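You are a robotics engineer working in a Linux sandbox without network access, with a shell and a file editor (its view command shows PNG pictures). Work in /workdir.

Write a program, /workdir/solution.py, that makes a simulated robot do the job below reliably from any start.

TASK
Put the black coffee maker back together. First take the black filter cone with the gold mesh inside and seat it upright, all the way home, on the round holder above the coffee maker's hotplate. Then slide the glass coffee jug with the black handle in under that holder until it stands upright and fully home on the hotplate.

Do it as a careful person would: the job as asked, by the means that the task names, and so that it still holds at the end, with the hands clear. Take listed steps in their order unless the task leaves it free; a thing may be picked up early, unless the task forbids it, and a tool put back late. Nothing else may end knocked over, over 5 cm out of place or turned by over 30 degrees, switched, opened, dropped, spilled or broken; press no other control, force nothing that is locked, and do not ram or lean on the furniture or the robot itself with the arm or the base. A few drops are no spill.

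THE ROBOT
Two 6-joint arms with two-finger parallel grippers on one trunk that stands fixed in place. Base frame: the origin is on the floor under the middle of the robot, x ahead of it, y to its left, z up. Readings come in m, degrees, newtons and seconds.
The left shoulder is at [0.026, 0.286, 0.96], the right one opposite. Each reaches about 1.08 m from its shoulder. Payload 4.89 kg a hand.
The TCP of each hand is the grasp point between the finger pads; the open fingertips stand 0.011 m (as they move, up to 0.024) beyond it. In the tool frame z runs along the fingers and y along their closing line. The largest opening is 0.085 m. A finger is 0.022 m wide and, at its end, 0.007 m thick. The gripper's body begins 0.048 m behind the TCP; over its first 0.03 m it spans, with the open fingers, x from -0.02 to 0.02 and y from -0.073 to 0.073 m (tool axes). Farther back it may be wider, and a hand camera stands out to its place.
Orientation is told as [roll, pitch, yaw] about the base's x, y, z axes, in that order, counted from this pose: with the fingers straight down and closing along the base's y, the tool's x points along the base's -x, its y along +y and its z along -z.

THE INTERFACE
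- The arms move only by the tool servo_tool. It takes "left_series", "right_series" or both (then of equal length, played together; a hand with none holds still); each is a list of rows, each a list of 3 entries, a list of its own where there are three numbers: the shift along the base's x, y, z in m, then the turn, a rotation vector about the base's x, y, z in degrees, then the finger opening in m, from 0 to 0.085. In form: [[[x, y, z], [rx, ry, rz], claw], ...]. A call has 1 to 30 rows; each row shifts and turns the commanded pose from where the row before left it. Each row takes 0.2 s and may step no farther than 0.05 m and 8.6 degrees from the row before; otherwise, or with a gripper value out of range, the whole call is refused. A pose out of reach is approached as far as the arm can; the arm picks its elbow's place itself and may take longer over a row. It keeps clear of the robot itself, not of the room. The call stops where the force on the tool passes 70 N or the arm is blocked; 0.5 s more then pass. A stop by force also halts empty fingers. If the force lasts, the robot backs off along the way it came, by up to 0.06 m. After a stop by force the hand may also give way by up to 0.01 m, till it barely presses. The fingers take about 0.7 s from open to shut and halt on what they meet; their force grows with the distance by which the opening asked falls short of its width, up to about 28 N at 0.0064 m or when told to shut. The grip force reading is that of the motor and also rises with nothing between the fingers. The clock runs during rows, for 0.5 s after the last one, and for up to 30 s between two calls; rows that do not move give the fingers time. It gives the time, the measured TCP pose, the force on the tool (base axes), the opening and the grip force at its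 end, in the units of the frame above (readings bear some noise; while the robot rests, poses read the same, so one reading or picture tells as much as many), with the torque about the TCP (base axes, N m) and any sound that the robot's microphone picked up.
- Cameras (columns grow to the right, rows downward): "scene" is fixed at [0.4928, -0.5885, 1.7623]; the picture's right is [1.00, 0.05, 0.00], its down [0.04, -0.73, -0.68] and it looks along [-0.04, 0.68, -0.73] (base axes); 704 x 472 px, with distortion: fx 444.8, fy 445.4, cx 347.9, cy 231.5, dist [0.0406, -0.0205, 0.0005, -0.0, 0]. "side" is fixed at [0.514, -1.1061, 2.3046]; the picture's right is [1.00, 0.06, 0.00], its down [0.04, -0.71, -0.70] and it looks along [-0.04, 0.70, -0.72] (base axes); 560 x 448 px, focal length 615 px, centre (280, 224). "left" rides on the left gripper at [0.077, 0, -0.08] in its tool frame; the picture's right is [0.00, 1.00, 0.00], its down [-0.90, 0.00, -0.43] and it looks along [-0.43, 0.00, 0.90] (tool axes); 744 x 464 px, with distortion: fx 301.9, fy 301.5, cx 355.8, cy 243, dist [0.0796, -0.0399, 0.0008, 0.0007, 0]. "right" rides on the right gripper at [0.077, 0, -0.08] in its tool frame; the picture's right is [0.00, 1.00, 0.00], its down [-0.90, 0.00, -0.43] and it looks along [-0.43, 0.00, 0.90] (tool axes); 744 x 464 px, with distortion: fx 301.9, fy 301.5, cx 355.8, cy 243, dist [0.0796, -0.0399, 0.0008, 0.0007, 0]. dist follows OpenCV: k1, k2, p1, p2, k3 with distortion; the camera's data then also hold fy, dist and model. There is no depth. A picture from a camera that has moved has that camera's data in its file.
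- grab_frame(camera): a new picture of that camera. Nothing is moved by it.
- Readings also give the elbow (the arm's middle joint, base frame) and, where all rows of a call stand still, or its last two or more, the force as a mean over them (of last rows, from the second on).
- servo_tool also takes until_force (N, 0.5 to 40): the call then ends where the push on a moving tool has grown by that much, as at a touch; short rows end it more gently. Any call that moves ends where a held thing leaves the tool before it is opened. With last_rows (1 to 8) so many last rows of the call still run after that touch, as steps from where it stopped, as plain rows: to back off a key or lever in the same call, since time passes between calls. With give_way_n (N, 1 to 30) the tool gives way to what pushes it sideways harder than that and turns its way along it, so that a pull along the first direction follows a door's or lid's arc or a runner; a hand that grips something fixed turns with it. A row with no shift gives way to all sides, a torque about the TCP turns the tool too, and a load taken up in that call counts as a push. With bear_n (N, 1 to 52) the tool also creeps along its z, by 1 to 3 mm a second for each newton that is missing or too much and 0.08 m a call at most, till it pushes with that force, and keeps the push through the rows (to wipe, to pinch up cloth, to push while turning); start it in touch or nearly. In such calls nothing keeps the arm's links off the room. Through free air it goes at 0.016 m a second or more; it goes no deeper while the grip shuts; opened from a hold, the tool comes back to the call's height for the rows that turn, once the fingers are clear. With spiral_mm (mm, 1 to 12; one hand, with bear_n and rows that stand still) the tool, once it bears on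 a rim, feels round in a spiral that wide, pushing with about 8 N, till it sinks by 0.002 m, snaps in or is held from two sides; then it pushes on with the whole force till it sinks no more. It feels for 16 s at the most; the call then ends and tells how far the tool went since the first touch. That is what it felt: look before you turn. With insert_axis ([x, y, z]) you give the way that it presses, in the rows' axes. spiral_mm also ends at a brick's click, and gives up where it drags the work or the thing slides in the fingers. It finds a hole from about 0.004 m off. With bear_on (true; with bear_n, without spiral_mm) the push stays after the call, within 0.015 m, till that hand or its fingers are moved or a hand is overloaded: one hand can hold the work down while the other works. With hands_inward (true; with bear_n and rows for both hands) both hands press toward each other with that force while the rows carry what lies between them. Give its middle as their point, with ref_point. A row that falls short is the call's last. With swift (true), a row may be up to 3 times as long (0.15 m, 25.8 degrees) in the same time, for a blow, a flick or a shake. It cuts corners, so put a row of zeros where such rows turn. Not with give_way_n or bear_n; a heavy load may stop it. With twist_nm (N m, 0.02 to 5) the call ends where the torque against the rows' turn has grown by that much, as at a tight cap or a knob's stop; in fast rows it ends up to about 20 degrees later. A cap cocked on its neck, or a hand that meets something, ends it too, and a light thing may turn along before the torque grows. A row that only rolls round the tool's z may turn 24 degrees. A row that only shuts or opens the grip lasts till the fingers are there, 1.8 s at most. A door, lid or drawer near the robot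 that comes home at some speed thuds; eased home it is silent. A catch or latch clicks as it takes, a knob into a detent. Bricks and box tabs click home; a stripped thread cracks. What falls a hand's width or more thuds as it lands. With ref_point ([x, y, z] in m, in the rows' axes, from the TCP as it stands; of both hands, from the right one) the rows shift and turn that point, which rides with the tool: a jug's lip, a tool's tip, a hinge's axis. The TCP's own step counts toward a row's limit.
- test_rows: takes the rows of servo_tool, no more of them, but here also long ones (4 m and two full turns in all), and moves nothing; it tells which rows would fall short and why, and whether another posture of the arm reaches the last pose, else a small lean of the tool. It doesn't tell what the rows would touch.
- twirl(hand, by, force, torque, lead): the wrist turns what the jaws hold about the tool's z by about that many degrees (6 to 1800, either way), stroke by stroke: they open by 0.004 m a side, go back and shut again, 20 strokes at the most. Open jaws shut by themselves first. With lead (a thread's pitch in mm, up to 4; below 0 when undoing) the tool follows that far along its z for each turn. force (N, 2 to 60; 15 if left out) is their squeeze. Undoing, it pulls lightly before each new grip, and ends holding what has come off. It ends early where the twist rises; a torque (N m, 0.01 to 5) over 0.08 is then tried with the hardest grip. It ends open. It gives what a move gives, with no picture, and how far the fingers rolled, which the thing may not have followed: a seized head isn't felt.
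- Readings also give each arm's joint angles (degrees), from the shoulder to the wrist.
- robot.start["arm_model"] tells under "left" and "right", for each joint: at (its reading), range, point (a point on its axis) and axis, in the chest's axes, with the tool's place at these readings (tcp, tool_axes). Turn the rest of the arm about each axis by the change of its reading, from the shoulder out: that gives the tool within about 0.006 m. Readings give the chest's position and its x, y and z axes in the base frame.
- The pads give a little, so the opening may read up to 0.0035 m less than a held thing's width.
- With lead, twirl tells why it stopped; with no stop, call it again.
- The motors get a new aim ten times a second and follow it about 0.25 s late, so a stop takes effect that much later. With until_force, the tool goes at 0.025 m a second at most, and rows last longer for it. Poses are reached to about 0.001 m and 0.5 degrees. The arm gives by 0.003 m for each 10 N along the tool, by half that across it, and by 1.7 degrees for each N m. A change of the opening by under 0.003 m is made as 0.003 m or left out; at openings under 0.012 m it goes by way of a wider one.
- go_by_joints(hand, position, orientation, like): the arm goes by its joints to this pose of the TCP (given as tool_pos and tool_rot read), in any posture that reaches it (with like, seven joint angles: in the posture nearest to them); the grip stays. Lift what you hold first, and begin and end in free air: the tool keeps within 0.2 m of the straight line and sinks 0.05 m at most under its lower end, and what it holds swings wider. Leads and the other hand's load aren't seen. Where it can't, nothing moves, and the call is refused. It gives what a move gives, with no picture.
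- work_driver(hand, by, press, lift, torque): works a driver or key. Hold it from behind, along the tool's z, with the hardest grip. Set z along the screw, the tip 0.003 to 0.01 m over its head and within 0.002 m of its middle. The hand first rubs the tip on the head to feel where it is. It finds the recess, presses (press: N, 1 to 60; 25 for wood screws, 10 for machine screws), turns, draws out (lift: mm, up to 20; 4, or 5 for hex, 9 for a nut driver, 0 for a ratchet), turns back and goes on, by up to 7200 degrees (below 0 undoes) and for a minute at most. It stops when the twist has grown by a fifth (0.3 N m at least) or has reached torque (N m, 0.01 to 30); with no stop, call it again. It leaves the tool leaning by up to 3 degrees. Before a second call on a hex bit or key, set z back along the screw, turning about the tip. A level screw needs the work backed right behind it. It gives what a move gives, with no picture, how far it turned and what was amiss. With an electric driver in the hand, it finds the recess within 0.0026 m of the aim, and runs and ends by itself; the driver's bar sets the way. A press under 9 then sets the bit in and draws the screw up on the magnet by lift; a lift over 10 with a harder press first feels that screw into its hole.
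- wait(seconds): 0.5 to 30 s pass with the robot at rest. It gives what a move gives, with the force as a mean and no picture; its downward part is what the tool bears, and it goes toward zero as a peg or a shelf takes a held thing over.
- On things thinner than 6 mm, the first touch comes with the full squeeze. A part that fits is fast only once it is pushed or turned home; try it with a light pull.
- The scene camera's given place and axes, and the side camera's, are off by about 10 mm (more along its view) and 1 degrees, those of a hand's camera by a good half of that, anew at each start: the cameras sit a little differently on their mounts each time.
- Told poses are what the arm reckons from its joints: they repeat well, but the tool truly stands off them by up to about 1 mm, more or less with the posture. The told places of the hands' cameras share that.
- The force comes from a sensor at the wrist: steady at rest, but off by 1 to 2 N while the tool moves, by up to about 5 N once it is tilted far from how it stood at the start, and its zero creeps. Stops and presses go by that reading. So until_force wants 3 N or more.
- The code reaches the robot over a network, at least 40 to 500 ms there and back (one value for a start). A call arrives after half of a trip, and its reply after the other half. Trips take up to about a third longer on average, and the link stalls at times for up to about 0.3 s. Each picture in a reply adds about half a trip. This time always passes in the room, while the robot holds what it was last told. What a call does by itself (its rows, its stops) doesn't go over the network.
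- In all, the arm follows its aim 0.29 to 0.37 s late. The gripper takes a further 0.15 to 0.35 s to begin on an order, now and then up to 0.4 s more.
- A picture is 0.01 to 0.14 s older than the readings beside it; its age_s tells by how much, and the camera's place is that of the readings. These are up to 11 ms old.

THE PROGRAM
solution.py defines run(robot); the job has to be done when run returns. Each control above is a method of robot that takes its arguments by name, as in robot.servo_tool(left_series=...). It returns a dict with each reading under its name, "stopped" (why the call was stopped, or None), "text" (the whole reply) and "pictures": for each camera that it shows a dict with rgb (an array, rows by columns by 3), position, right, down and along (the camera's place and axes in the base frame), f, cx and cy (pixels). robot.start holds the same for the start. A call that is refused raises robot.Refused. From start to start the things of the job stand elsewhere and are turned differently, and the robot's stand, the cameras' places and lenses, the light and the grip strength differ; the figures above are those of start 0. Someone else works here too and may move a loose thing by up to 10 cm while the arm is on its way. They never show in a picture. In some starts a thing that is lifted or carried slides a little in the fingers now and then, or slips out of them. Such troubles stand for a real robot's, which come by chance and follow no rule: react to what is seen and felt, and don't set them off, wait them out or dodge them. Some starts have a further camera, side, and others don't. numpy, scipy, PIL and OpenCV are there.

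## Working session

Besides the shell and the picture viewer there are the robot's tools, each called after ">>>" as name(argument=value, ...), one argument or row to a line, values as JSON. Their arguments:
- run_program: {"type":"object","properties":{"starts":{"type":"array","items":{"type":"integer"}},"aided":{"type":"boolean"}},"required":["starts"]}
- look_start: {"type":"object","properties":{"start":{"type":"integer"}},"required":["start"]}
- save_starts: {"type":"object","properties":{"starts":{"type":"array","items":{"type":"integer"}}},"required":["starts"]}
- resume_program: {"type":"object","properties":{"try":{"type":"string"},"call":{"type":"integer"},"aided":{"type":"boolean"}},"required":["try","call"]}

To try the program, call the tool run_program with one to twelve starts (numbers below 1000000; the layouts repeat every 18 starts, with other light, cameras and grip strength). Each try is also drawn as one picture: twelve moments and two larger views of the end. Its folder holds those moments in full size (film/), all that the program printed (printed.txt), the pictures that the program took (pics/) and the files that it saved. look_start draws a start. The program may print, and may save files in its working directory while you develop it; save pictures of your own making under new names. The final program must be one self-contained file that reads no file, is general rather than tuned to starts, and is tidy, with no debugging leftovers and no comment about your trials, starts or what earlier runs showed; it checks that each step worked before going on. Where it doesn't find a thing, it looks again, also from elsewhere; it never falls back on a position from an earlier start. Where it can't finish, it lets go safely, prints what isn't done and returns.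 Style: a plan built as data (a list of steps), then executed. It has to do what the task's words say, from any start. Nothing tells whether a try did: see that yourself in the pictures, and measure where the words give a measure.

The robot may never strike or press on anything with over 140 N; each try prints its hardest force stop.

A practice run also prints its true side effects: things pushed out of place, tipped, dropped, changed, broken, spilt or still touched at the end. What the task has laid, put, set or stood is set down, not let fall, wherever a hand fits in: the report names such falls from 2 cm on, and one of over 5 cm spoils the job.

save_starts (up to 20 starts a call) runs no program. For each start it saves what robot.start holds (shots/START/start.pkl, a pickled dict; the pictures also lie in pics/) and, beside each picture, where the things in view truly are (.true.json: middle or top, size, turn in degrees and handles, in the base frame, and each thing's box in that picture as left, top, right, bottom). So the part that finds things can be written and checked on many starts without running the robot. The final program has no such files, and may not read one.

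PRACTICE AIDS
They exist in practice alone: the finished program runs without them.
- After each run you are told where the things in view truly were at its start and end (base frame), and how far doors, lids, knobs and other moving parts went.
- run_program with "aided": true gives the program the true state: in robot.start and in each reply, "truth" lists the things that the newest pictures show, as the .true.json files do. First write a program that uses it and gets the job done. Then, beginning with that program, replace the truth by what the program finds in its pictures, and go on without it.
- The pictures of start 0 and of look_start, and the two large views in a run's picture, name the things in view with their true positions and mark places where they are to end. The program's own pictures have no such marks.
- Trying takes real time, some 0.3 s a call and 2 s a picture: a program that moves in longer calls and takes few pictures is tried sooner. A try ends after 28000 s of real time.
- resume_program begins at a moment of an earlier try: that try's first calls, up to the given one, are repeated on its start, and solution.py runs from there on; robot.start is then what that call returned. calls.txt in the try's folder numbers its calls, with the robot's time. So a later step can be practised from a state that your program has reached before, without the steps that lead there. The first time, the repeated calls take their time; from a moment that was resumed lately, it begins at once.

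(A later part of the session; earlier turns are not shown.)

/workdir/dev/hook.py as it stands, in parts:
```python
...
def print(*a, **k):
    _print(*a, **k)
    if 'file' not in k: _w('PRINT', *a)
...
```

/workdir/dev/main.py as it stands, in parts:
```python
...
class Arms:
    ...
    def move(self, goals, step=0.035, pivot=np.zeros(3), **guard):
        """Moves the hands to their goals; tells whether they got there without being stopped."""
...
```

>>> run_program(
  starts=[18,19,20,21,22,23],
)

```text
start 18: the program ran to its end; ended at 241 s after 126 calls; force stops 0; side effects: none; picture: runs/007_start18/film.png
truly, at the start (base frame, m): permanent mesh coffee filter middle [0.548, 0.152, 0.988], turned -90.0 degrees; coffee maker filter seat top [0.548, 0.17, 1.098], turned -84.0 degrees; coffee jug middle [0.567, -0.215, 0.962], turned 104.0 degrees; coffee maker water tank middle [0.531, 0.329, 1.133], turned -84.0 degrees; microwave timer dial middle [0.633, -0.154, 1.529], turned to 0.0 degrees (shut 0.0, open 300.0); hood light button middle [0.566, -0.39, 1.476], slid to -0.0 (shut 0.0, open 0.003); coffee maker switch middle [0.468, 0.127, 0.921], slid to -0.0 (shut 0.0, open 0.003); coffee maker middle [0.54, 0.245, 1.077], turned -84.0 degrees; microwave power dial middle [0.633, -0.154, 1.634], turned to 180.0 degrees (shut 0.0, open 180.0); microwave door middle [0.661, 0.081, 1.576], turned to 0.0 degrees (shut 0.0, open 100.0)
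truly, at the end (base frame, m): permanent mesh coffee filter middle [0.547, 0.152, 1.146], turned -93.0 degrees; coffee maker filter seat top [0.548, 0.17, 1.098], turned -84.0 degrees; coffee jug middle [0.547, 0.147, 1.002], turned -93.0 degrees; coffee maker hotplate top [0.548, 0.17, 0.94], turned -84.0 degrees; coffee maker switch middle [0.468, 0.127, 0.921], slid to -0.0 (shut 0.0, open 0.003); kitchen roll middle [0.8, -0.125, 1.021], turned -90.0 degrees; coffee maker water tank middle [0.531, 0.329, 1.133], turned -84.0 degrees; kitchen roll holder middle [0.8, -0.125, 1.062], turned -90.0 degrees; toaster cancel button middle [0.768, 0.036, 0.936], slid to -0.0 (shut 0.0, open 0.002); coffee maker middle [0.54, 0.245, 1.077], turned -84.0 degrees; toaster lever middle [0.824, 0.103, 1.023], slid to -0.0 (shut 0.0, open 0.072); microwave timer dial middle [0.633, -0.154, 1.529], turned to 0.0 degrees (shut 0.0, open 300.0); toaster browning dial middle [0.823, 0.012, 0.936], turned to 100.0 degrees (shut 0.0, open 250.0); kitchen roll middle [0.87, -0.24, 1.012], turned -90.0 degrees; cutlery drawer middle [0.606, -0.16, 0.777], slid to 0.0 (shut 0.0, open 0.408); toaster middle [0.834, 0.131, 0.99], turned -20.0 degrees
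truly, parts that move: microwave timer dial turns from 0 (shut) to 300 (open) degrees: 0 at the start, 0 to 0 on the way, 0 at the end; hood light button slides from 0 (shut) to 3 (open) mm: -0 at the start, -0 to -0 on the way, -0 at the end; coffee maker switch slides from 0 (shut) to 3 (open) mm: -0 at the start, -0 to -0 on the way, -0 at the end; microwave power dial turns from 0 (shut) to 180 (open) degrees: 180 at the start, 180 to 180 on the way, 180 at the end; microwave door turns from 0 (shut) to 100 (open) degrees: 0 at the start, 0 to 0 on the way, 0 at the end; toaster lever slides from 0 (shut) to 72 (open) mm: -0 at the start, -0 to -0 on the way, -0 at the end; toaster browning dial turns from 0 (shut) to 250 (open) degrees: 100 at the start, 100 to 100 on the way, 100 at the end; cutlery drawer slides from 0 (shut) to 408 (open) mm: 0 at the start, 0 to 0 on the way, 0 at the end
Done: the filter is seated on its holder and the jug stands home on the hotplate.

start 19: the program ran to its end; ended at 249 s after 150 calls; force stops 0; side effects: none; picture: runs/007_start19/film.png
truly, at the start (base frame, m): permanent mesh coffee filter middle [0.598, 0.152, 0.988], turned -90.0 degrees; coffee maker filter seat top [0.598, 0.17, 1.098], turned -84.0 degrees; coffee jug middle [0.605, -0.039, 0.962], turned 89.0 degrees; coffee maker water tank middle [0.581, 0.33, 1.133], turned -84.0 degrees; microwave timer dial middle [0.683, -0.153, 1.529], turned to 0.0 degrees (shut 0.0, open 300.0); hood light button middle [0.616, -0.39, 1.476], slid to -0.0 (shut 0.0, open 0.003); microwave door middle [0.711, 0.081, 1.576], turned to 0.0 degrees (shut 0.0, open 100.0); microwave power dial middle [0.683, -0.153, 1.634], turned to 180.0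 degrees (shut 0.0, open 180.0)
truly, at the end (base frame, m): permanent mesh coffee filter middle [0.597, 0.152, 1.146], turned -93.0 degrees; coffee maker filter seat top [0.598, 0.17, 1.098], turned -84.0 degrees; coffee jug middle [0.596, 0.147, 1.002], turned -93.0 degrees; coffee maker hotplate top [0.598, 0.17, 0.94], turned -84.0 degrees; coffee maker switch middle [0.518, 0.127, 0.921], slid to -0.0 (shut 0.0, open 0.003); kitchen roll middle [0.85, -0.125, 1.021], turned -90.0 degrees; coffee maker water tank middle [0.581, 0.33, 1.133], turned -84.0 degrees; kitchen roll holder middle [0.85, -0.125, 1.062], turned -90.0 degrees; toaster cancel button middle [0.818, 0.036, 0.936], slid to -0.0 (shut 0.0, open 0.002); coffee maker middle [0.59, 0.245, 1.077], turned -84.0 degrees; toaster lever middle [0.874, 0.103, 1.023], slid to -0.0 (shut 0.0, open 0.072); microwave timer dial middle [0.683, -0.153, 1.529], turned to 0.0 degrees (shut 0.0, open 300.0); toaster browning dial middle [0.873, 0.012, 0.936], turned to 100.0 degrees (shut 0.0, open 250.0); kitchen roll middle [0.92, -0.24, 1.012], turned -90.0 degrees; cutlery drawer middle [0.656, -0.16, 0.777], slid to 0.0 (shut 0.0, open 0.408); toaster middle [0.884, 0.131, 0.99], turned -20.0 degrees
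truly, parts that move: microwave timer dial turns from 0 (shut) to 300 (open) degrees: 0 at the start, 0 to 0 on the way, 0 at the end; hood light button slides from 0 (shut) to 3 (open) mm: -0 at the start, -0 to -0 on the way, -0 at the end; microwave door turns from 0 (shut) to 100 (open) degrees: 0 at the start, 0 to 0 on the way, 0 at the end; microwave power dial turns from 0 (shut) to 180 (open) degrees: 180 at the start, 180 to 180 on the way, 180 at the end; coffee maker switch slides from 0 (shut) to 3 (open) mm: -0 at the start, -0 to -0 on the way, -0 at the end; toaster cancel button slides from 0 (shut) to 2 (open) mm: -0 at the start, -0 to -0 on the way, -0 at the end; toaster lever slides from 0 (shut) to 72 (open) mm: -0 at the start, -0 to -0 on the way, -0 at the end; toaster browning dial turns from 0 (shut) to 250 (open) degrees: 100 at the start, 100 to 100 on the way, 100 at the end
Trouble: the jug is no longer where it was seen
Done: the filter is seated on its holder and the jug stands home on the hotplate.

start 20: the program ran to its end; ended at 338 s after 148 calls; force stops 0; side effects: none; picture: runs/007_start20/film.png
truly, at the start (base frame, m): permanent mesh coffee filter middle [0.548, 0.202, 0.988], turned -90.0 degrees; coffee maker filter seat top [0.548, 0.22, 1.098], turned -84.0 degrees; coffee jug middle [0.632, -0.094, 0.962], turned 99.0 degrees; coffee maker hotplate top [0.548, 0.22, 0.94], turned -84.0 degrees; coffee maker water tank middle [0.531, 0.379, 1.133], turned -84.0 degrees; microwave timer dial middle [0.633, -0.104, 1.529], turned to 0.0 degrees (shut 0.0, open 300.0); hood light button middle [0.566, -0.34, 1.476], slid to -0.0 (shut 0.0, open 0.003); coffee maker middle [0.54,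 0.295, 1.077], turned -84.0 degrees; microwave door middle [0.661, 0.131, 1.576], turned to 0.0 degrees (shut 0.0, open 100.0); coffee maker switch middle [0.468, 0.177, 0.921], slid to -0.0 (shut 0.0, open 0.003); coffee maker plug middle [0.71, 0.488, 1.1], turned 0.0 degrees
truly, at the end (base frame, m): permanent mesh coffee filter middle [0.579, -0.042, 0.937], turned -128.0 degrees; coffee maker filter seat top [0.548, 0.22, 1.098], turned -84.0 degrees; coffee jug middle [0.523, -0.2, 0.962], turned -93.0 degrees; coffee maker hotplate top [0.548, 0.22, 0.94], turned -84.0 degrees; coffee maker switch middle [0.468, 0.177, 0.921], slid to -0.0 (shut 0.0, open 0.003); coffee maker water tank middle [0.531, 0.379, 1.133], turned -84.0 degrees; coffee maker middle [0.54, 0.295, 1.077], turned -84.0 degrees; oven temperature knob middle [0.391, -0.385, 0.8], turned to 0.0 degrees (shut 0.0, open 250.0); cutlery drawer middle [0.606, -0.11, 0.777], slid to 0.0 (shut 0.0, open 0.408); kitchen roll middle [0.8, -0.075, 1.021], turned -90.0 degrees; kitchen roll holder middle [0.8, -0.075, 1.062], turned -90.0 degrees; hood light button middle [0.566, -0.34, 1.476], slid to -0.0 (shut 0.0, open 0.003); front left plate knob middle [0.391, -0.495, 0.8], turned to 0.0 degrees (shut 0.0, open 180.0)
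truly, parts that move: microwave timer dial turns from 0 (shut) to 300 (open) degrees: 0 at the start, 0 to 0 on the way, 0 at the end; hood light button slides from 0 (shut) to 3 (open) mm: -0 at the start, -0 to -0 on the way, -0 at the end; microwave door turns from 0 (shut) to 100 (open) degrees: 0 at the start, 0 to 0 on the way, 0 at the end; coffee maker switch slides from 0 (shut) to 3 (open) mm: -0 at the start, -0 to -0 on the way, -0 at the end; toaster cancel button slides from 0 (shut) to 2 (open) mm: -0 at the start, -0 to -0 on the way, -0 at the end; toaster lever slides from 0 (shut) to 72 (open) mm: -0 at the start, -0 to -0 on the way, -0 at the end; toaster browning dial turns from 0 (shut) to 250 (open) degrees: 100 at the start, 100 to 100 on the way, 100 at the end; cutlery drawer slides from 0 (shut) to 408 (open) mm: 0 at the start, 0 to 0 on the way, 0 at the end
Trouble: the filter slipped out of the fingers
Not done: find the filter and the jug; stand the jug out of the way, handle outward; seat the filter on its holder; slide the jug home on the hotplate; draw the hand clear

start 21: the program ran to its end; ended at 266 s after 126 calls; force stops 0; side effects: none; picture: runs/007_start21/film.png
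truly, at the start (base frame, m): permanent mesh coffee filter middle [0.598, 0.152, 0.988], turned -90.0 degrees; coffee maker filter seat top [0.598, 0.17, 1.098], turned -84.0 degrees; coffee jug middle [0.631, -0.167, 0.962], turned 94.0 degrees; coffee maker water tank middle [0.581, 0.329, 1.133], turned -84.0 degrees; microwave timer dial middle [0.683, -0.154, 1.529], turned to 0.0 degrees (shut 0.0, open 300.0); hood light button middle [0.616, -0.39, 1.476], slid to -0.0 (shut 0.0, open 0.003); coffee maker switch middle [0.518, 0.127, 0.921], slid to -0.0 (shut 0.0, open 0.003); coffee maker middle [0.59, 0.245, 1.077], turned -84.0 degrees
truly, at the end (base frame, m): permanent mesh coffee filter middle [0.596, 0.152, 1.146], turned -93.0 degrees; coffee maker filter seat top [0.598, 0.17, 1.098], turned -84.0 degrees; coffee jug middle [0.597, 0.147, 1.002], turned -93.0 degrees; coffee maker hotplate top [0.598, 0.17, 0.94], turned -84.0 degrees; coffee maker switch middle [0.518, 0.127, 0.921], slid to -0.0 (shut 0.0, open 0.003); kitchen roll middle [0.85, -0.125, 1.021], turned -90.0 degrees; coffee maker water tank middle [0.581, 0.329, 1.133], turned -84.0 degrees; kitchen roll holder middle [0.85, -0.125, 1.062], turned -90.0 degrees; toaster cancel button middle [0.818, 0.036, 0.936], slid to -0.0 (shut 0.0, open 0.002); coffee maker middle [0.59, 0.245, 1.077], turned -84.0 degrees; toaster lever middle [0.874, 0.103, 1.023], slid to -0.0 (shut 0.0, open 0.072); microwave timer dial middle [0.683, -0.154, 1.529], turned to 0.0 degrees (shut 0.0, open 300.0); toaster browning dial middle [0.873, 0.012, 0.936], turned to 100.0 degrees (shut 0.0, open 250.0); kitchen roll middle [0.92, -0.24, 1.012], turned -90.0 degrees; cutlery drawer middle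 [0.656, -0.16, 0.777], slid to 0.0 (shut 0.0, open 0.408); toaster middle [0.884, 0.131, 0.99], turned -20.0 degrees
truly, parts that move: microwave timer dial turns from 0 (shut) to 300 (open) degrees: 0 at the start, 0 to 0 on the way, 0 at the end; hood light button slides from 0 (shut) to 3 (open) mm: -0 at the start, -0 to -0 on the way, -0 at the end; coffee maker switch slides from 0 (shut) to 3 (open) mm: -0 at the start, -0 to -0 on the way, -0 at the end; toaster lever slides from 0 (shut) to 72 (open) mm: -0 at the start, -0 to -0 on the way, -0 at the end; toaster browning dial turns from 0 (shut) to 250 (open) degrees: 100 at the start, 100 to 100 on the way, 100 at the end; cutlery drawer slides from 0 (shut) to 408 (open) mm: 0 at the start, 0 to 0 on the way, 0 at the end; toaster cancel button slides from 0 (shut) to 2 (open) mm: -0 at the start, -0 to -0 on the way, -0 at the end; utensil drawer slides from 0 (shut) to 408 (open) mm: 0 at the start, 0 to 0 on the way, 0 at the end
Done: the filter is seated on its holder and the jug stands home on the hotplate.

start 22: the program ran to its end; ended at 334 s after 241 calls; force stops 0; side effects: none; picture: runs/007_start22/film.png
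truly, at the start (base frame, m): permanent mesh coffee filter middle [0.648, 0.102, 0.988], turned -90.0 degrees; coffee maker filter seat top [0.648, 0.12, 1.098], turned -84.0 degrees; coffee jug middle [0.656, -0.102, 0.962], turned -75.0 degrees; coffee maker water tank middle [0.631, 0.279, 1.133], turned -84.0 degrees; coffee maker middle [0.64, 0.195, 1.077], turned -84.0 degrees; coffee maker switch middle [0.568, 0.077, 0.921], slid to -0.0 (shut 0.0, open 0.003); microwave timer dial middle [0.733, -0.204, 1.529], turned to 0.0 degrees (shut 0.0, open 300.0)
truly, at the end (base frame, m): permanent mesh coffee filter middle [0.647, 0.103, 1.146], turned -94.0 degrees; coffee maker filter seat top [0.648, 0.12, 1.098], turned -84.0 degrees; coffee jug middle [0.647, 0.096, 1.002], turned -94.0 degrees; coffee maker switch middle [0.568, 0.077, 0.921], slid to -0.0 (shut 0.0, open 0.003); kitchen roll middle [0.9, -0.175, 1.021], turned -90.0 degrees; coffee maker water tank middle [0.631, 0.279, 1.133], turned -84.0 degrees; kitchen roll holder middle [0.9, -0.175, 1.062], turned -90.0 degrees; toaster cancel button middle [0.868, -0.014, 0.936], slid to -0.0 (shut 0.0, open 0.002); coffee maker middle [0.64, 0.195, 1.077], turned -84.0 degrees; toaster lever middle [0.924, 0.052, 1.023], slid to -0.0 (shut 0.0, open 0.072); microwave timer dial middle [0.733, -0.204, 1.529], turned to 0.0 degrees (shut 0.0, open 300.0); toaster browning dial middle [0.923, -0.038, 0.936], turned to 100.0 degrees (shut 0.0, open 250.0); kitchen roll middle [0.97, -0.29, 1.012], turned -90.0 degrees; cutlery drawer middle [0.706, -0.21, 0.777], slid to 0.0 (shut 0.0, open 0.408); toaster middle [0.934, 0.081, 0.99], turned -20.0 degrees; hood light button middle [0.666, -0.44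, 1.476], slid to -0.0 (shut 0.0, open 0.003)
truly, parts that move: coffee maker switch slides from 0 (shut) to 3 (open) mm: -0 at the start, -0 to -0 on the way, -0 at the end; microwave timer dial turns from 0 (shut) to 300 (open) degrees: 0 at the start, 0 to 0 on the way, 0 at the end; hood light button slides from 0 (shut) to 3 (open) mm: -0 at the start, -0 to -0 on the way, -0 at the end; toaster cancel button slides from 0 (shut) to 2 (open) mm: -0 at the start, -0 to -0 on the way, -0 at the end; toaster lever slides from 0 (shut) to 72 (open) mm: -0 at the start, -0 to -0 on the way, -0 at the end; toaster browning dial turns from 0 (shut) to 250 (open) degrees: 100 at the start, 100 to 100 on the way, 100 at the end; cutlery drawer slides from 0 (shut) to 408 (open) mm: 0 at the start, 0 to 0 on the way, 0 at the end; utensil drawer slides from 0 (shut) to 408 (open) mm: 0 at the start, 0 to 0 on the way, 0 at the end
Trouble: the filter slipped out of the fingers
Trouble: the jug slipped out of the fingers
Trouble: the jug could not be carried on
Trouble: an arm did not get where it was sent
Done: the filter is seated on its holder and the jug stands home on the hotplate.

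start 23: the program ran to its end; ended at 285 s after 141 calls; force stops 0; side effects: none; picture: runs/007_start23/film.png
truly, at the start (base frame, m): permanent mesh coffee filter middle [0.598, 0.102, 0.988], turned -90.0 degrees; coffee maker filter seat top [0.598, 0.12, 1.098], turned -84.0 degrees; coffee jug middle [0.559, -0.204, 0.962], turned 114.0 degrees; coffee maker water tank middle [0.581, 0.279, 1.133], turned -84.0 degrees; microwave timer dial middle [0.683, -0.204, 1.529], turned to 0.0 degrees (shut 0.0, open 300.0); hood light button middle [0.616, -0.44, 1.476], slid to -0.0 (shut 0.0, open 0.003); microwave power dial middle [0.683, -0.204, 1.634], turned to 180.0 degrees (shut 0.0, open 180.0); coffee maker middle [0.59, 0.195, 1.077], turned -84.0 degrees
truly, at the end (base frame, m): permanent mesh coffee filter middle [0.597, 0.102, 1.146], turned -93.0 degrees; coffee maker filter seat top [0.598, 0.12, 1.098], turned -84.0 degrees; coffee jug middle [0.597, 0.096, 1.002], turned -93.0 degrees; coffee maker hotplate top [0.598, 0.12, 0.94], turned -84.0 degrees; coffee maker switch middle [0.518, 0.077, 0.921], slid to -0.0 (shut 0.0, open 0.003); kitchen roll middle [0.85, -0.175, 1.021], turned -90.0 degrees; coffee maker water tank middle [0.581, 0.279, 1.133], turned -84.0 degrees; kitchen roll holder middle [0.85, -0.175, 1.062], turned -90.0 degrees; toaster cancel button middle [0.818, -0.014, 0.936], slid to -0.0 (shut 0.0, open 0.002); coffee maker middle [0.59, 0.195, 1.077], turned -84.0 degrees; toaster lever middle [0.874, 0.053, 1.023], slid to -0.0 (shut 0.0, open 0.072); microwave timer dial middle [0.683, -0.204, 1.529], turned to 0.0 degrees (shut 0.0, open 300.0); toaster browning dial middle [0.873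, -0.038, 0.936], turned to 100.0 degrees (shut 0.0, open 250.0); kitchen roll middle [0.92, -0.29, 1.012], turned -90.0 degrees; cutlery drawer middle [0.656, -0.21, 0.777], slid to 0.0 (shut 0.0, open 0.408); toaster middle [0.884, 0.081, 0.99], turned -20.0 degrees
truly, parts that move: microwave timer dial turns from 0 (shut) to 300 (open) degrees: 0 at the start, 0 to 0 on the way, 0 at the end; hood light button slides from 0 (shut) to 3 (open) mm: -0 at the start, -0 to -0 on the way, -0 at the end; microwave power dial turns from 0 (shut) to 180 (open) degrees: 180 at the start, 180 to 180 on the way, 180 at the end; coffee maker switch slides from 0 (shut) to 3 (open) mm: -0 at the start, -0 to -0 on the way, -0 at the end; toaster cancel button slides from 0 (shut) to 2 (open) mm: -0 at the start, -0 to -0 on the way, -0 at the end; toaster lever slides from 0 (shut) to 72 (open) mm: -0 at the start, -0 to -0 on the way, -0 at the end; toaster browning dial turns from 0 (shut) to 250 (open) degrees: 100 at the start, 100 to 100 on the way, 100 at the end; cutlery drawer slides from 0 (shut) to 408 (open) mm: 0 at the start, 0 to 0 on the way, 0 at the end
Trouble: the jug is no longer where it was seen
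Done: the filter is seated on its holder and the jug stands home on the hotplate.
```

```bash
cd /workdir && cat > dev/lg.sh <<'E'
grep -v "^  move.* ok " /workdir/runs/$1/log.txt | sed -E 's/ [0-9.]+s m \[[^]]*\] [0-9]+\// m/; s/stopped in row [0-9]+ \((right|left) hand\): //; s/the force on the tool changed by as much as was asked.*/touch/' | cut -c1-${2:-200}
E
sh dev/lg.sh 007_start20 | sed -n '9,26p'; echo; sh dev/lg.sh 007_start22 | sed -n '14,100p'
```

```text
look 12 jug 1.6s j [400.2 0.8 20.2 | 0.3 0.1 0.1] 648/0.64 m [547.3 219.6 900.0 | -0.0 0.0 -84.2] 190/0.88
look 13 jug 1.5s j [400.6 -0.5 5.3 | -0.2 -0.4 0.1] 647/0.66 m [547.4 219.5 900.0 | -0.0 0.0 -84.2] 190/0.88
  move 89.9 NOT [0.5203, -0.2544, 1.0197] [-0.8, 11.4, -93.6] F [0.3, 1.1, -1.0] 0.0136 [-2, -2, 0, 111, 108, 79, 91] touch
look 14 - m0.88 f [-0.3 0.2 40.0 | 0.0 0.0 2.9] 179/0.91 j [397.4 -1.5 -0.0 | 0.0 -0.0 0.3] 616/0.66
look 15 - m0.85 f [0.0 0.0 40.0 | 0.0 0.0 2.8] 306/0.92 j [396.6 -2.9 -0.0 | 0.0 -0.0 0.1] 185/0.74
look 16 - m0.69 f [-0.4 -0.1 40.0 | 0.0 -0.0 2.7] 377/0.90 j [395.8 -4.0 0.0 | 0.0 -0.0 0.1] 184/0.75
look 17 - m0.71 f [-0.4 0.2 40.0 | 0.0 -0.0 3.0] 429/0.88 j [395.9 -3.6 0.0 | 0.0 -0.0 0.0] 179/0.64
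look 18 filter 0.8s f [0.1 -0.7 63.6 | -0.1 -0.1 3.3] 365/0.87 m [547.8 219.6 900.0 | -0.0 0.0 -84.1] 356/0.82
look 19 filter 1.6s f [149.0 0.3 45.3 | -0.3 -8.8 -0.5] 572/0.87 m [547.1 219.4 900.0 | -0.0 0.0 -83.9] 300/0.84 SLID [13.9 -0.3 -20.0 | -0.1 -8.5 -0.5]
  move 134.4 NOT [0.5352, -0.0019, 1.058] [1.4, 66.0, -91.8] F [-0.7, 0.4, 1.2] 0.0 [8, 13, 0, 118, 154, 26, 115] the held thing left the tool; the commanded pose is now the
PRINT Trouble: the filter slipped out of the fingers
look 20 - m0.89 j [395.8 -3.7 0.0 | 0.0 -0.0 -0.0] 183/0.74
look 21 - m0.86 j [397.1 -2.0 0.0 | 0.0 -0.0 0.1] 384/0.78
look 22 - m0.90 j [397.2 -2.2 0.0 | 0.0 -0.0 0.4] 570/0.71
look 23 - m0.87 j [396.6 -4.9 0.0 | 0.0 -0.0 0.0] 180/0.74
look 24 - m0.88 j [397.0 -1.4 0.0 | 0.0 -0.0 -0.0] 503/0.79
look 25 - m0.89 j [396.3 -2.3 0.0 | 0.0 -0.0 0.0] 386/0.80
look 26 - m0.90 j [397.1 -2.7 0.0 | 0.0 -0.0 0.2] 568/0.70

look 16 filter 0.9s f [4.5 0.3 46.7 | -0.2 -2.6 3.0] 355/0.85 m [647.6 119.5 900.0 | -0.0 0.0 -84.0] 388/0.74 SLID [4.3 -0.2 -17.9 | -0.2 -2.5 0.4]
  move 98.9 NOT [0.6462, 0.0329, 1.0634] [-0.1, 59.4, -90.9] F [-1.9, -0.1, -1.9] 0.0 [10, 25, 0, 94, 137, 32, 112] the held thing left the tool; the commanded pose is now the
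PRINT Trouble: the filter slipped out of the fingers
look 17 - m0.82 f [12.2 1.1 40.0 | 0.0 0.0 2.8] 317/0.89 j [400.3 -1.0 0.0 | 0.0 -0.0 0.4] 192/0.77
look 18 - m0.82 f [12.8 1.1 40.0 | 0.0 0.0 2.7] 321/0.89 j [400.1 -0.8 0.0 | 0.0 -0.0 0.4] 188/0.78
look 19 - m0.71 f [13.2 1.5 40.0 | 0.0 0.0 2.7] 408/0.81 j [400.1 0.1 0.0 | 0.0 -0.0 0.4] 188/0.78
look 20 - m0.64 f [12.1 1.5 40.0 | 0.0 -0.0 2.8] 500/0.67 j [399.5 -0.1 0.0 | 0.0 -0.0 0.4] 190/0.78
look 21 filter 1.2s f [12.6 0.8 64.2 | -0.2 -0.0 2.6] 379/0.82 m [647.4 119.8 900.0 | -0.0 0.0 -83.9] 332/0.77
look 22 filter 1.5s f [140.7 -0.0 60.4 | -0.0 -3.6 0.4] 638/0.83 m [647.0 119.7 900.0 | -0.0 0.0 -83.9] 263/0.83 SLID [5.2 0.2 -4.4 | 0.2 -3.7 -0.1]
look 23 filter 1.5s f [134.9 1.0 65.3 | 0.3 0.0 -0.1] 643/0.81 m [647.1 119.7 900.0 | -0.0 0.0 -83.9] 246/0.85
look 24 filter 1.4s f [159.7 -0.5 100.8 | -0.2 0.2 -0.1] 646/0.79 m [647.4 119.5 900.0 | -0.0 0.0 -83.9] 282/0.83
look 25 filter 1.4s f [159.7 -0.7 227.8 | 0.0 0.0 0.1] 572/0.84 m [647.3 119.7 900.0 | -0.0 0.0 -83.9] 234/0.89
look 26 filter 1.5s f [97.6 -0.2 222.1 | -0.1 -5.2 0.3] 569/0.82 m [647.2 119.8 900.0 | -0.0 0.0 -84.0] 233/0.90 SLID [7.5 -0.1 -5.7 | -0.1 -5.2 0.1]
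look 27 filter 1.4s f [90.9 -0.4 228.1 | -0.2 0.1 -0.1] 575/0.83 m [647.2 119.8 900.0 | -0.0 0.0 -84.0] 228/0.90
look 28 filter 1.5s f [54.3 0.7 221.2 | 0.3 -0.1 -0.1] 551/0.85 m [647.3 119.8 900.0 | -0.0 0.0 -84.0] 238/0.89
look 29 filter 1.2s f [0.8 0.2 210.9 | 0.3 -0.2 -0.0] 488/0.78 m [647.7 120.2 900.0 | -0.0 0.0 -83.9] 270/0.89
look 30 filter 1.1s f [0.5 -0.8 204.8 | -0.3 0.0 -0.1] 483/0.81 m [647.7 120.1 900.0 | -0.0 0.0 -83.9] 272/0.90
  move 169.0 NOT [0.6425, 0.0326, 1.1785] [-0.3, 66.4, -93.7] F [-1.4, -0.8, -2.1] 0.0141 [10, 19, 0, 90, 137, 27, 120] touch
look 31 - m0.90 f [0.6 0.2 198.0 | 0.0 -0.0 -0.2] 359/0.74 j [400.6 -0.9 0.0 | 0.0 -0.0 0.4] 185/0.78
look 32 - m0.88 f [0.4 0.8 198.0 | 0.0 -0.0 -0.1] 93/0.86 j [400.6 -0.5 0.0 | 0.0 -0.0 0.5] 497/0.82
look 33 - m0.87 f [0.2 1.0 198.0 | 0.0 -0.0 -0.0] 93/0.87 j [400.9 -0.1 0.0 | 0.0 -0.0 0.5] 597/0.83
look 34 - m0.86 f [0.4 0.6 198.0 | 0.0 -0.0 -0.0] 93/0.87 j [400.9 -0.1 -0.0 | 0.0 -0.0 0.4] 674/0.81
look 35 jug 1.5s j [400.2 -0.5 24.0 | -0.1 0.5 0.5] 534/0.82 m [647.4 119.9 900.0 | -0.0 0.0 -84.0] 277/0.86
  move 200.9 NOT [0.6244, -0.3263, 1.0363] [-0.3, 64.9, -93.0] F [-1.2, 0.3, -2.7] 0.0133 [-26, 16, 0, 98, 74, 34, 44] touch
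look 36 jug 1.4s j [378.8 0.0 -0.2 | -0.2 -0.4 0.4] 538/0.72 m [646.9 119.6 900.0 | -0.0 0.0 -84.0] 310/0.84 SLID [22.4 -0.3 -24.9 | -0.1 -0.6 0.3]
  move 204.4 NOT [0.6227, -0.3507, 1.0596] [0.6, 65.7, -91.9] F [-1.7, -1.1, -2.6] 0.0 [-29, 16, 0, 94, 66, 35, 40] the held thing left the tool; the commanded pose is now the
PRINT Trouble: the jug slipped out of the fingers
look 37 - m0.88 f [0.4 0.8 198.0 | 0.0 0.0 -0.0] 93/0.87 j [407.5 -2.2 -0.0 | 0.0 0.0 1.2] 517/0.81
look 38 - m0.88 f [0.4 0.9 198.0 | 0.0 0.0 0.0] 93/0.86 j [407.8 -2.3 -0.0 | 0.0 0.0 1.4] 500/0.81
look 39 - m0.86 f [0.3 0.8 198.0 | 0.0 0.0 -0.0] 93/0.87 j [408.2 -2.3 -0.0 | 0.0 0.0 1.4] 594/0.83
look 40 - m0.85 f [0.3 0.8 198.0 | 0.0 0.0 -0.0] 93/0.88 j [408.1 -2.5 -0.0 | 0.0 0.0 1.4] 669/0.80
look 41 jug 1.4s j [406.9 -2.7 25.1 | -0.2 0.4 1.4] 529/0.83 m [647.2 119.8 900.0 | -0.0 0.0 -84.0] 278/0.87
look 42 jug 1.4s j [201.6 0.6 11.7 | 0.5 -12.8 -0.3] 398/0.85 m [647.0 119.6 900.0 | -0.0 0.0 -83.9] 333/0.78 SLID [26.1 0.4 -12.8 | 0.1 -12.6 -0.1]
look 43 jug 1.4s j [176.9 -0.9 23.1 | -0.4 -0.9 0.4] 351/0.87 m [647.2 119.6 900.0 | -0.0 0.0 -84.0] 323/0.73
look 44 jug 1.1s j [163.6 -0.5 53.5 | -0.1 0.4 -0.2] 346/0.84 m [647.4 119.7 900.0 | -0.0 0.0 -83.8] 335/0.75
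look 45 jug 0.9s j [109.7 -0.3 52.2 | -0.0 0.0 -0.2] 352/0.84 m [647.2 119.5 900.0 | -0.0 0.0 -83.8] 360/0.76
look 46 jug 1.1s j [66.4 -0.4 44.8 | -0.2 -5.6 0.2] 314/0.87 m [647.3 119.3 900.0 | -0.0 0.0 -83.8] 364/0.70 SLID [11.6 -0.0 -6.4 | -0.1 -5.8 -0.1]
look 47 jug 1.1s j [55.5 0.1 50.7 | -0.1 -0.5 0.1] 302/0.80 m [647.2 119.5 900.0 | -0.0 0.0 -83.8] 345/0.71
look 48 jug 0.7s j [9.4 0.1 44.7 | 0.2 -4.7 -0.1] 199/0.82 m [647.4 119.3 900.0 | -0.0 0.0 -83.5] 379/0.69 SLID [9.6 0.4 -5.2 | 0.1 -4.6 0.2]
  move 265.3 NOT [0.6425, 0.0314, 1.0555] [4.5, 87.9, -88.5] F [-2.1, -1.2, -5.6] 0.0137 [8, 46, 0, 91, 216, 11, 169] the arm was blocked; the commanded pose is now the measured
look 49 jug 0.7s j [2.7 -0.6 51.7 | -0.3 -1.4 -0.3] 171/0.82 m [647.5 119.2 900.0 | -0.0 0.0 -83.4] 366/0.67
  move 267.3 NOT [0.6422, 0.0316, 1.0606] [51.1, 88.1, -42.5] F [-1.7, -1.3, -5.7] 0.0137 [8, 47, 0, 90, 221, 11, 173] the arm was blocked (forearm on something outside); the com
look 50 jug 0.9s j [1.4 2.5 58.2 | 1.0 -0.6 -0.7] 116/0.80 m [647.5 119.6 900.0 | -0.0 0.0 -83.5] 331/0.71
look 51 jug 0.8s j [2.7 -0.2 53.2 | -0.2 -1.3 -0.3] 162/0.82 m [647.8 119.8 900.0 | -0.0 0.0 -83.4] 355/0.71
  move 271.6 NOT [0.6412, 0.0311, 1.0594] [31.2, 88.3, -62.1] F [-1.5, -0.9, -5.7] 0.0137 [7, 47, 0, 90, 219, 11, 172] the arm was blocked (forearm on something outside); the com
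look 52 jug 1.0s j [2.4 -0.5 56.4 | 0.2 -0.9 -0.3] 138/0.82 m [647.3 119.6 900.0 | -0.0 0.0 -83.4] 341/0.74
look 53 jug 0.8s j [2.7 -0.4 52.4 | -0.6 -1.4 -0.3] 164/0.82 m [647.8 119.7 900.0 | -0.0 0.0 -83.4] 358/0.68
  move 276.0 NOT [0.6409, 0.0315, 1.0597] [43.0, 88.1, -50.6] F [-2.4, -1.7, -4.0] 0.0137 [8, 47, 0, 90, 220, 11, 172] the arm was blocked (forearm on something outside); the com
look 54 jug 1.2s j [2.4 -1.1 56.9 | 0.3 -0.9 -0.2] 137/0.83 m [647.9 119.6 900.0 | -0.0 0.0 -83.4] 340/0.72
look 55 jug 0.8s j [2.6 1.8 53.3 | -0.2 -1.6 -0.1] 151/0.82 m [647.7 119.7 900.0 | -0.0 0.0 -83.5] 345/0.71
  move 280.5 NOT [0.6421, 0.0315, 1.0603] [49.7, 88.1, -44.0] F [-1.7, -1.8, -5.8] 0.0137 [8, 47, 0, 90, 220, 11, 172] the arm was blocked (forearm on something outside); the com
look 56 jug 1.0s j [2.7 0.9 57.1 | 0.4 -1.2 -0.0] 127/0.80 m [647.8 119.9 900.0 | -0.0 0.0 -83.4] 336/0.68
  move 282.9 NOT [0.6414, 0.0313, 1.0612] [50.3, 88.3, -43.6] F [-1.9, -1.6, -5.4] 0.0137 [8, 47, 0, 90, 221, 11, 174] 
look 57 jug 1.2s j [2.7 0.5 58.1 | 0.3 -1.1 -0.1] 122/0.82 m [647.6 119.8 900.0 | -0.0 0.0 -83.5] 328/0.73
PRINT Trouble: the jug could not be carried on
  move 285.3 NOT [0.6413, 0.0312, 1.0618] [59.6, 88.1, -34.2] F [-2.2, -1.1, -5.6] 0.0137 [8, 47, 0, 90, 222, 11, 174] the arm was blocked (forearm on something outside); the com
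look 58 - m0.88 f [-0.6 -0.2 198.0 | 0.0 -0.0 -0.3] 240/0.74 j [9.5 3.8 40.0 | -0.0 0.0 0.1] 225/0.83
  move 293.5 NOT [0.6382, -0.0519, 1.0986] [34.0, 87.6, -59.8] F [-1.9, -1.3, -3.0] 0.0452 [-1, 34, 0, 103, 195, 4, 146] 
PRINT Trouble: an arm did not get where it was sent
look 59 - m0.86 f [-0.6 0.2 198.0 | 0.0 -0.0 -0.2] 240/0.71 j [10.0 5.1 40.0 | -0.0 0.0 0.0] 223/0.85
look 60 - m0.81 f [-0.8 0.2 198.0 | 0.0 -0.0 -0.2] 128/0.84 j [9.9 4.9 40.0 | 0.0 0.0 -0.2] 212/0.87
look 61 - m0.73 f [-0.8 0.2 198.0 | 0.0 -0.0 -0.2] 108/0.87 j [9.9 5.1 40.0 | 0.0 0.0 -0.4] 244/0.82
look 62 - m0.66 f [-0.3 0.2 198.0 | 0.0 -0.0 -0.1] 117/0.78 j [10.4 5.2 40.0 | 0.0 -0.0 -2.7] 239/0.78
look 63 jug 0.8s j [10.0 5.9 49.4 | 0.3 -0.1 -0.5] 197/0.77 m [647.3 119.5 900.0 | -0.0 0.0 -83.8] 386/0.71 SLID [-0.3 0.4 0.1 | -0.1 0.2 2.2]
look 64 jug 0.8s j [10.5 3.6 50.7 | -0.4 0.4 -2.2] 191/0.80 m [647.2 119.3 900.0 | -0.0 0.0 -83.8] 388/0.71
look 65 jug 0.8s j [-0.5 0.7 50.4 | -0.0 -0.2 -0.1] 137/0.87 m [647.2 119.5 900.0 | -0.0 0.0 -83.8] 402/0.74
look 66 jug 0.8s j [0.5 0.3 45.7 | 0.1 -0.3 -0.3] 164/0.86 m [647.3 119.5 900.0 | -0.0 0.0 -83.8] 405/0.73
  move 324.9 NOT [0.6427, 0.0286, 1.0502] [0.1, 65.4, -93.1] F [-2.2, -0.9, -4.3] 0.0141 [9, 27, 0, 99, 151, 27, 118] touch
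look 67 - m0.84 f [-0.3 -0.3 198.0 | 0.0 -0.0 -0.2] 132/0.89 j [0.8 0.8 40.0 | 0.0 -0.0 -0.3] 201/0.91
look 68 - m0.87 f [0.4 0.2 198.0 | 0.0 -0.0 -0.1] 305/0.69 j [0.8 1.3 40.0 | 0.0 -0.0 -0.2] 188/0.93
PRINT Done: the filter is seated on its holder and the jug stands home on the hotplate.
mounts ['[-0.4 -1.1 -2.5 | -0.1 0.1 -0.5]', '[1.8 -0.8 5.9 | -0.5 0.2 0.3]']
```

View /workdir/runs/007_start20/film.png

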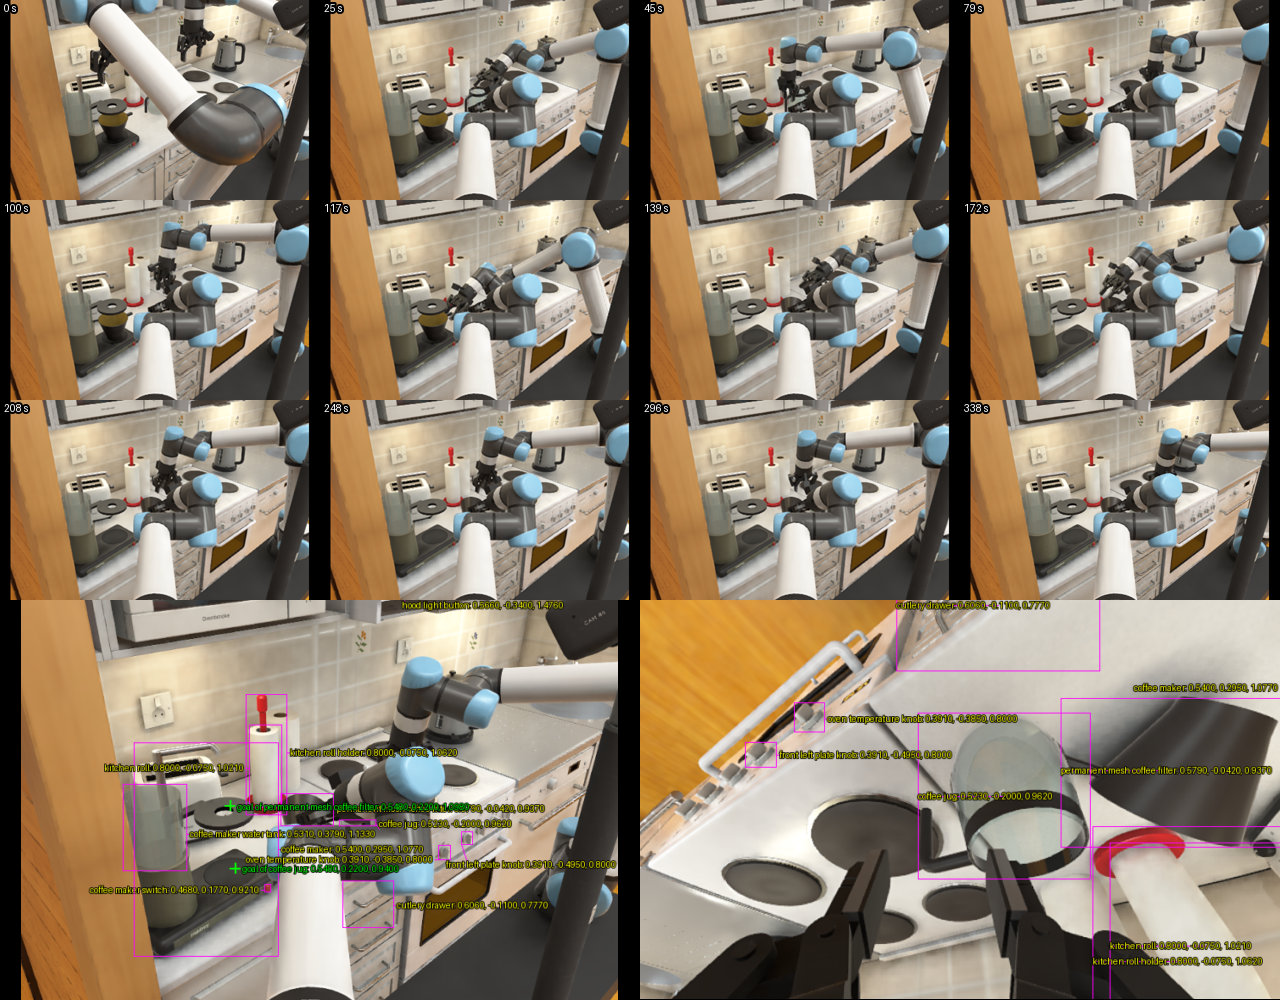

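```bash
cd /workdir && grep -n -B3 -A3 "^look 19" runs/007_start20/log.txt | cut -c1-260; awk 'NR>=66 && NR<=80' runs/007_start20/calls.txt | cut -c1-170; cat dev/kin.py | head -40
```

```text
38-  move 123.2 ok [0.5466, 0.1341, 1.0484] [0.5, 57.1, -90.0] F [-0.6, 0.0, 0.4] 0.014 [23, 24, 0, 100, 156, 40, 128] 
39-look 18 filter 0.8s f [0.1 -0.7 63.6 | -0.1 -0.1 3.3] 365/0.87 m [547.8 219.6 900.0 | -0.0 0.0 -84.1] 356/0.82
40-  move 131.1 ok [0.5359, -0.0004, 1.0503] [0.3, 56.9, -93.3] F [-0.5, 1.5, 1.2] 0.014 [10, 11, 0, 115, 146, 36, 114] 
41:look 19 filter 1.6s f [149.0 0.3 45.3 | -0.3 -8.8 -0.5] 572/0.87 m [547.1 219.4 900.0 | -0.0 0.0 -83.9] 300/0.84 SLID [13.9 -0.3 -20.0 | -0.1 -8.5 -0.5]
42-  move 134.4 NOT [0.5352, -0.0019, 1.058] [1.4, 66.0, -91.8] F [-0.7, 0.4, 1.2] 0.0 [8, 13, 0, 118, 154, 26, 115] stopped in row 3 (right hand): the held thing left the tool; the commanded pose is now the
43-PRINT Trouble: the filter slipped out of the fingers
44-  move 137.8 ok [0.5328, -0.0429, 1.0761] [1.4, 66.1, -91.8] F [-0.2, 1.4, 1.8] 0.0452 [3, 7, 0, 119, 140, 25, 104] 
66 123.4 s grab_frame
67 123.8 s grab_frame
68 131.1 s servo_tool
69 131.3 s grab_frame
70 131.6 s grab_frame
71 134.4 s servo_tool
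72 136.4 s servo_tool
73 137.8 s servo_tool
74 139.2 s servo_tool
75 139.4 s grab_frame
76 139.7 s grab_frame
77 144.1 s servo_tool
78 148.3 s servo_tool
79 150.1 s servo_tool
80 150.3 s grab_frame
import numpy as np,pickle
from scipy.spatial.transform import Rotation as Rot
R0=np.diag([-1.,1,-1])
def rpy2R(r): return Rot.from_euler('xyz',r,degrees=True).as_matrix()@R0
def R2rpy(R): return Rot.from_matrix(R@R0.T).as_euler('xyz',degrees=True)
class Arm:
    def __init__(s,start,hand):
        m=start['arm_model'][hand]; s.idx=[0,1,3,4,5,6]
        c=np.array(start['chest position'])
        s.at=np.array(m['at'])[s.idx]; s.rng=np.array(m['range'])[s.idx]
        s.pt=np.array(m['point'])[s.idx]+c; s.ax=np.array(m['axis'])[s.idx]; s.ax/=np.linalg.norm(s.ax,axis=1)[:,None]
        s.tcp=np.array(m['tcp'])+c; s.R=np.array(m['tool_axes']).T
    def fk(s,q):
        R=np.eye(3);t=np.zeros(3);P=[];A=[]
        for i in range(6):
            P.append(R@s.pt[i]+t);A.append(R@s.ax[i])
            Ri=Rot.from_rotvec(s.ax[i]*np.radians(q[i]-s.at[i])).as_matrix()
            t=t+R@(s.pt[i]-Ri@s.pt[i]);R=R@Ri
        return R@s.tcp+t,R@s.R,np.array(P),np.array(A)
    def ik(s,p,R,q,it=30):
        q=np.array(q,float)
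        for _ in range(it):
            pp,RR,P,A=s.fk(q)
            e=np.r_[p-pp,Rot.from_matrix(R@RR.T).as_rotvec()]
            if np.linalg.norm(e)<1e-4: return q,True
            J=np.vstack([np.cross(A,pp-P).T,A.T])
            d=J.T@np.linalg.solve(J@J.T+1e-5*np.eye(6),e)
            d*=min(1,0.3/np.abs(d).max())
            q+=np.degrees(d)
        return q,False
    def follow(s,q,p,R,n=20):
        p0,Ra,_,_=s.fk(q); rv=Rot.from_matrix(R@Ra.T).as_rotvec(); qs=[]
        for k in range(1,n+1):
            q,ok=s.ik(p0+(p-p0)*k/n,Rot.from_rotvec(rv*k/n).as_matrix()@Ra,q); qs.append(q)
        return np.array(qs),ok
def tool(az,tilt,flip=False):
    """fingers lean by tilt toward azimuth az; camera on that (upper) side, or lower side if flip"""
    a,t=np.radians([az,tilt]); h=np.array([np.cos(a),np.sin(a),0]);up=np.array([0,0,1.])
    z=h*np.sin(t)-up*np.cos(t); x=h*np.cos(t)+up*np.sin(t)
    if flip:x=-x
```

```bash
cd /workdir && cat > solution.py <<'E'
import cv2,numpy as np
def run(robot):
    ims=[]
    for k in range(10):
        r=robot.grab_frame(camera='right')
        print(k,r.get('clock'),r.get('right_opening'),r.get('right_gripper_force'),r.get('right_force'),r.get('right_moment'))
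        ims.append(r['pictures']['right']['rgb'][::2,::2,::-1])
    cv2.imwrite('seq.png',np.vstack([np.hstack(ims[:5]),np.hstack(ims[5:])]))
    print(r['text'][:600])
E
```

```text
(no output)
```

>>> resume_program(
  try="007_start20",
  call=68,
)

```text
start 20: the program ran to its end; ended at 134 s after 10 calls; force stops 0; side effects: filter cone is still touched; picture: runs/008_start20/film.png
truly, at the start (base frame, m): permanent mesh coffee filter middle [0.548, 0.202, 0.988], turned -90.0 degrees; coffee maker filter seat top [0.548, 0.22, 1.098], turned -84.0 degrees; coffee jug middle [0.632, -0.094, 0.962], turned 99.0 degrees; coffee maker hotplate top [0.548, 0.22, 0.94], turned -84.0 degrees; coffee maker water tank middle [0.531, 0.379, 1.133], turned -84.0 degrees; microwave timer dial middle [0.633, -0.104, 1.529], turned to 0.0 degrees (shut 0.0, open 300.0); hood light button middle [0.566, -0.34, 1.476], slid to -0.0 (shut 0.0, open 0.003); coffee maker middle [0.54, 0.295, 1.077], turned -84.0 degrees; microwave door middle [0.661, 0.131, 1.576], turned to 0.0 degrees (shut 0.0, open 100.0); coffee maker switch middle [0.468, 0.177, 0.921], slid to -0.0 (shut 0.0, open 0.003); coffee maker plug middle [0.71, 0.488, 1.1], turned 0.0 degrees
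truly, at the end (base frame, m): permanent mesh coffee filter middle [0.539, 0.061, 0.996], turned -93.0 degrees; coffee maker filter seat top [0.548, 0.22, 1.098], turned -84.0 degrees; coffee jug middle [0.523, -0.2, 0.962], turned -93.0 degrees; coffee maker hotplate top [0.548, 0.22, 0.94], turned -84.0 degrees; coffee maker switch middle [0.468, 0.177, 0.921], slid to -0.0 (shut 0.0, open 0.003); toaster cancel button middle [0.768, 0.086, 0.936], slid to -0.0 (shut 0.0, open 0.002); kitchen roll middle [0.8, -0.075, 1.021], turned -90.0 degrees; kitchen roll holder middle [0.8, -0.075, 1.062], turned -90.0 degrees; cutlery drawer middle [0.606, -0.11, 0.777], slid to 0.0 (shut 0.0, open 0.408); toaster browning dial middle [0.823, 0.062, 0.936], turned to 100.0 degrees (shut 0.0, open 250.0); coffee maker water tank middle [0.531, 0.379, 1.133], turned -84.0 degrees; toaster lever middle [0.824, 0.153, 1.023], slid to -0.0 (shut 0.0, open 0.072); coffee maker middle [0.54, 0.295, 1.077], turned -84.0 degrees; toaster middle [0.834, 0.181, 0.99], turned -20.0 degrees; kitchen roll middle [0.87, -0.19, 1.012], turned -90.0 degrees; utensil drawer middle [0.606, -0.11, 0.633], slid to 0.0 (shut 0.0, open 0.408)
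truly, parts that move: microwave timer dial turns from 0 (shut) to 300 (open) degrees: 0 at the start, 0 to 0 on the way, 0 at the end; hood light button slides from 0 (shut) to 3 (open) mm: -0 at the start, -0 to -0 on the way, -0 at the end; microwave door turns from 0 (shut) to 100 (open) degrees: 0 at the start, 0 to 0 on the way, 0 at the end; coffee maker switch slides from 0 (shut) to 3 (open) mm: -0 at the start, -0 to -0 on the way, -0 at the end; toaster cancel button slides from 0 (shut) to 2 (open) mm: -0 at the start, -0 to -0 on the way, -0 at the end; toaster lever slides from 0 (shut) to 72 (open) mm: -0 at the start, -0 to -0 on the way, -0 at the end; toaster browning dial turns from 0 (shut) to 250 (open) degrees: 100 at the start, 100 to 100 on the way, 100 at the end; cutlery drawer slides from 0 (shut) to 408 (open) mm: 0 at the start, 0 to 0 on the way, 0 at the end
0 None None None None None
1 None None None None None
2 None None None None None
3 None None None None None
4 None None None None None
5 None None None None None
6 None None None None None
7 None None None None None
8 None None None None None
9 None None None None None
taken
```

```bash
cd /workdir && cat > solution.py <<'E'
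import cv2,numpy as np
def run(robot):
    ims=[]
    def pic():
        ims.append(np.vstack([robot.grab_frame(camera=c)['pictures'][c]['rgb'][::2,::2,::-1] for c in ('right','left')]))
    pic()
    for k in range(4):
        r=robot.servo_tool(right_series=[[[0,0,-.006],[0,0,0],0]]*2,until_force=4)
        print(r['clock'],r['right_tool_pos'],r['right_opening'],r['right_gripper_force'],r['right_force'],r['right_moment'],r['stopped'])
        pic()
        if r['stopped']: break
    cv2.imwrite('seq.png',np.hstack(ims))
E
```

```text
(no output)
```

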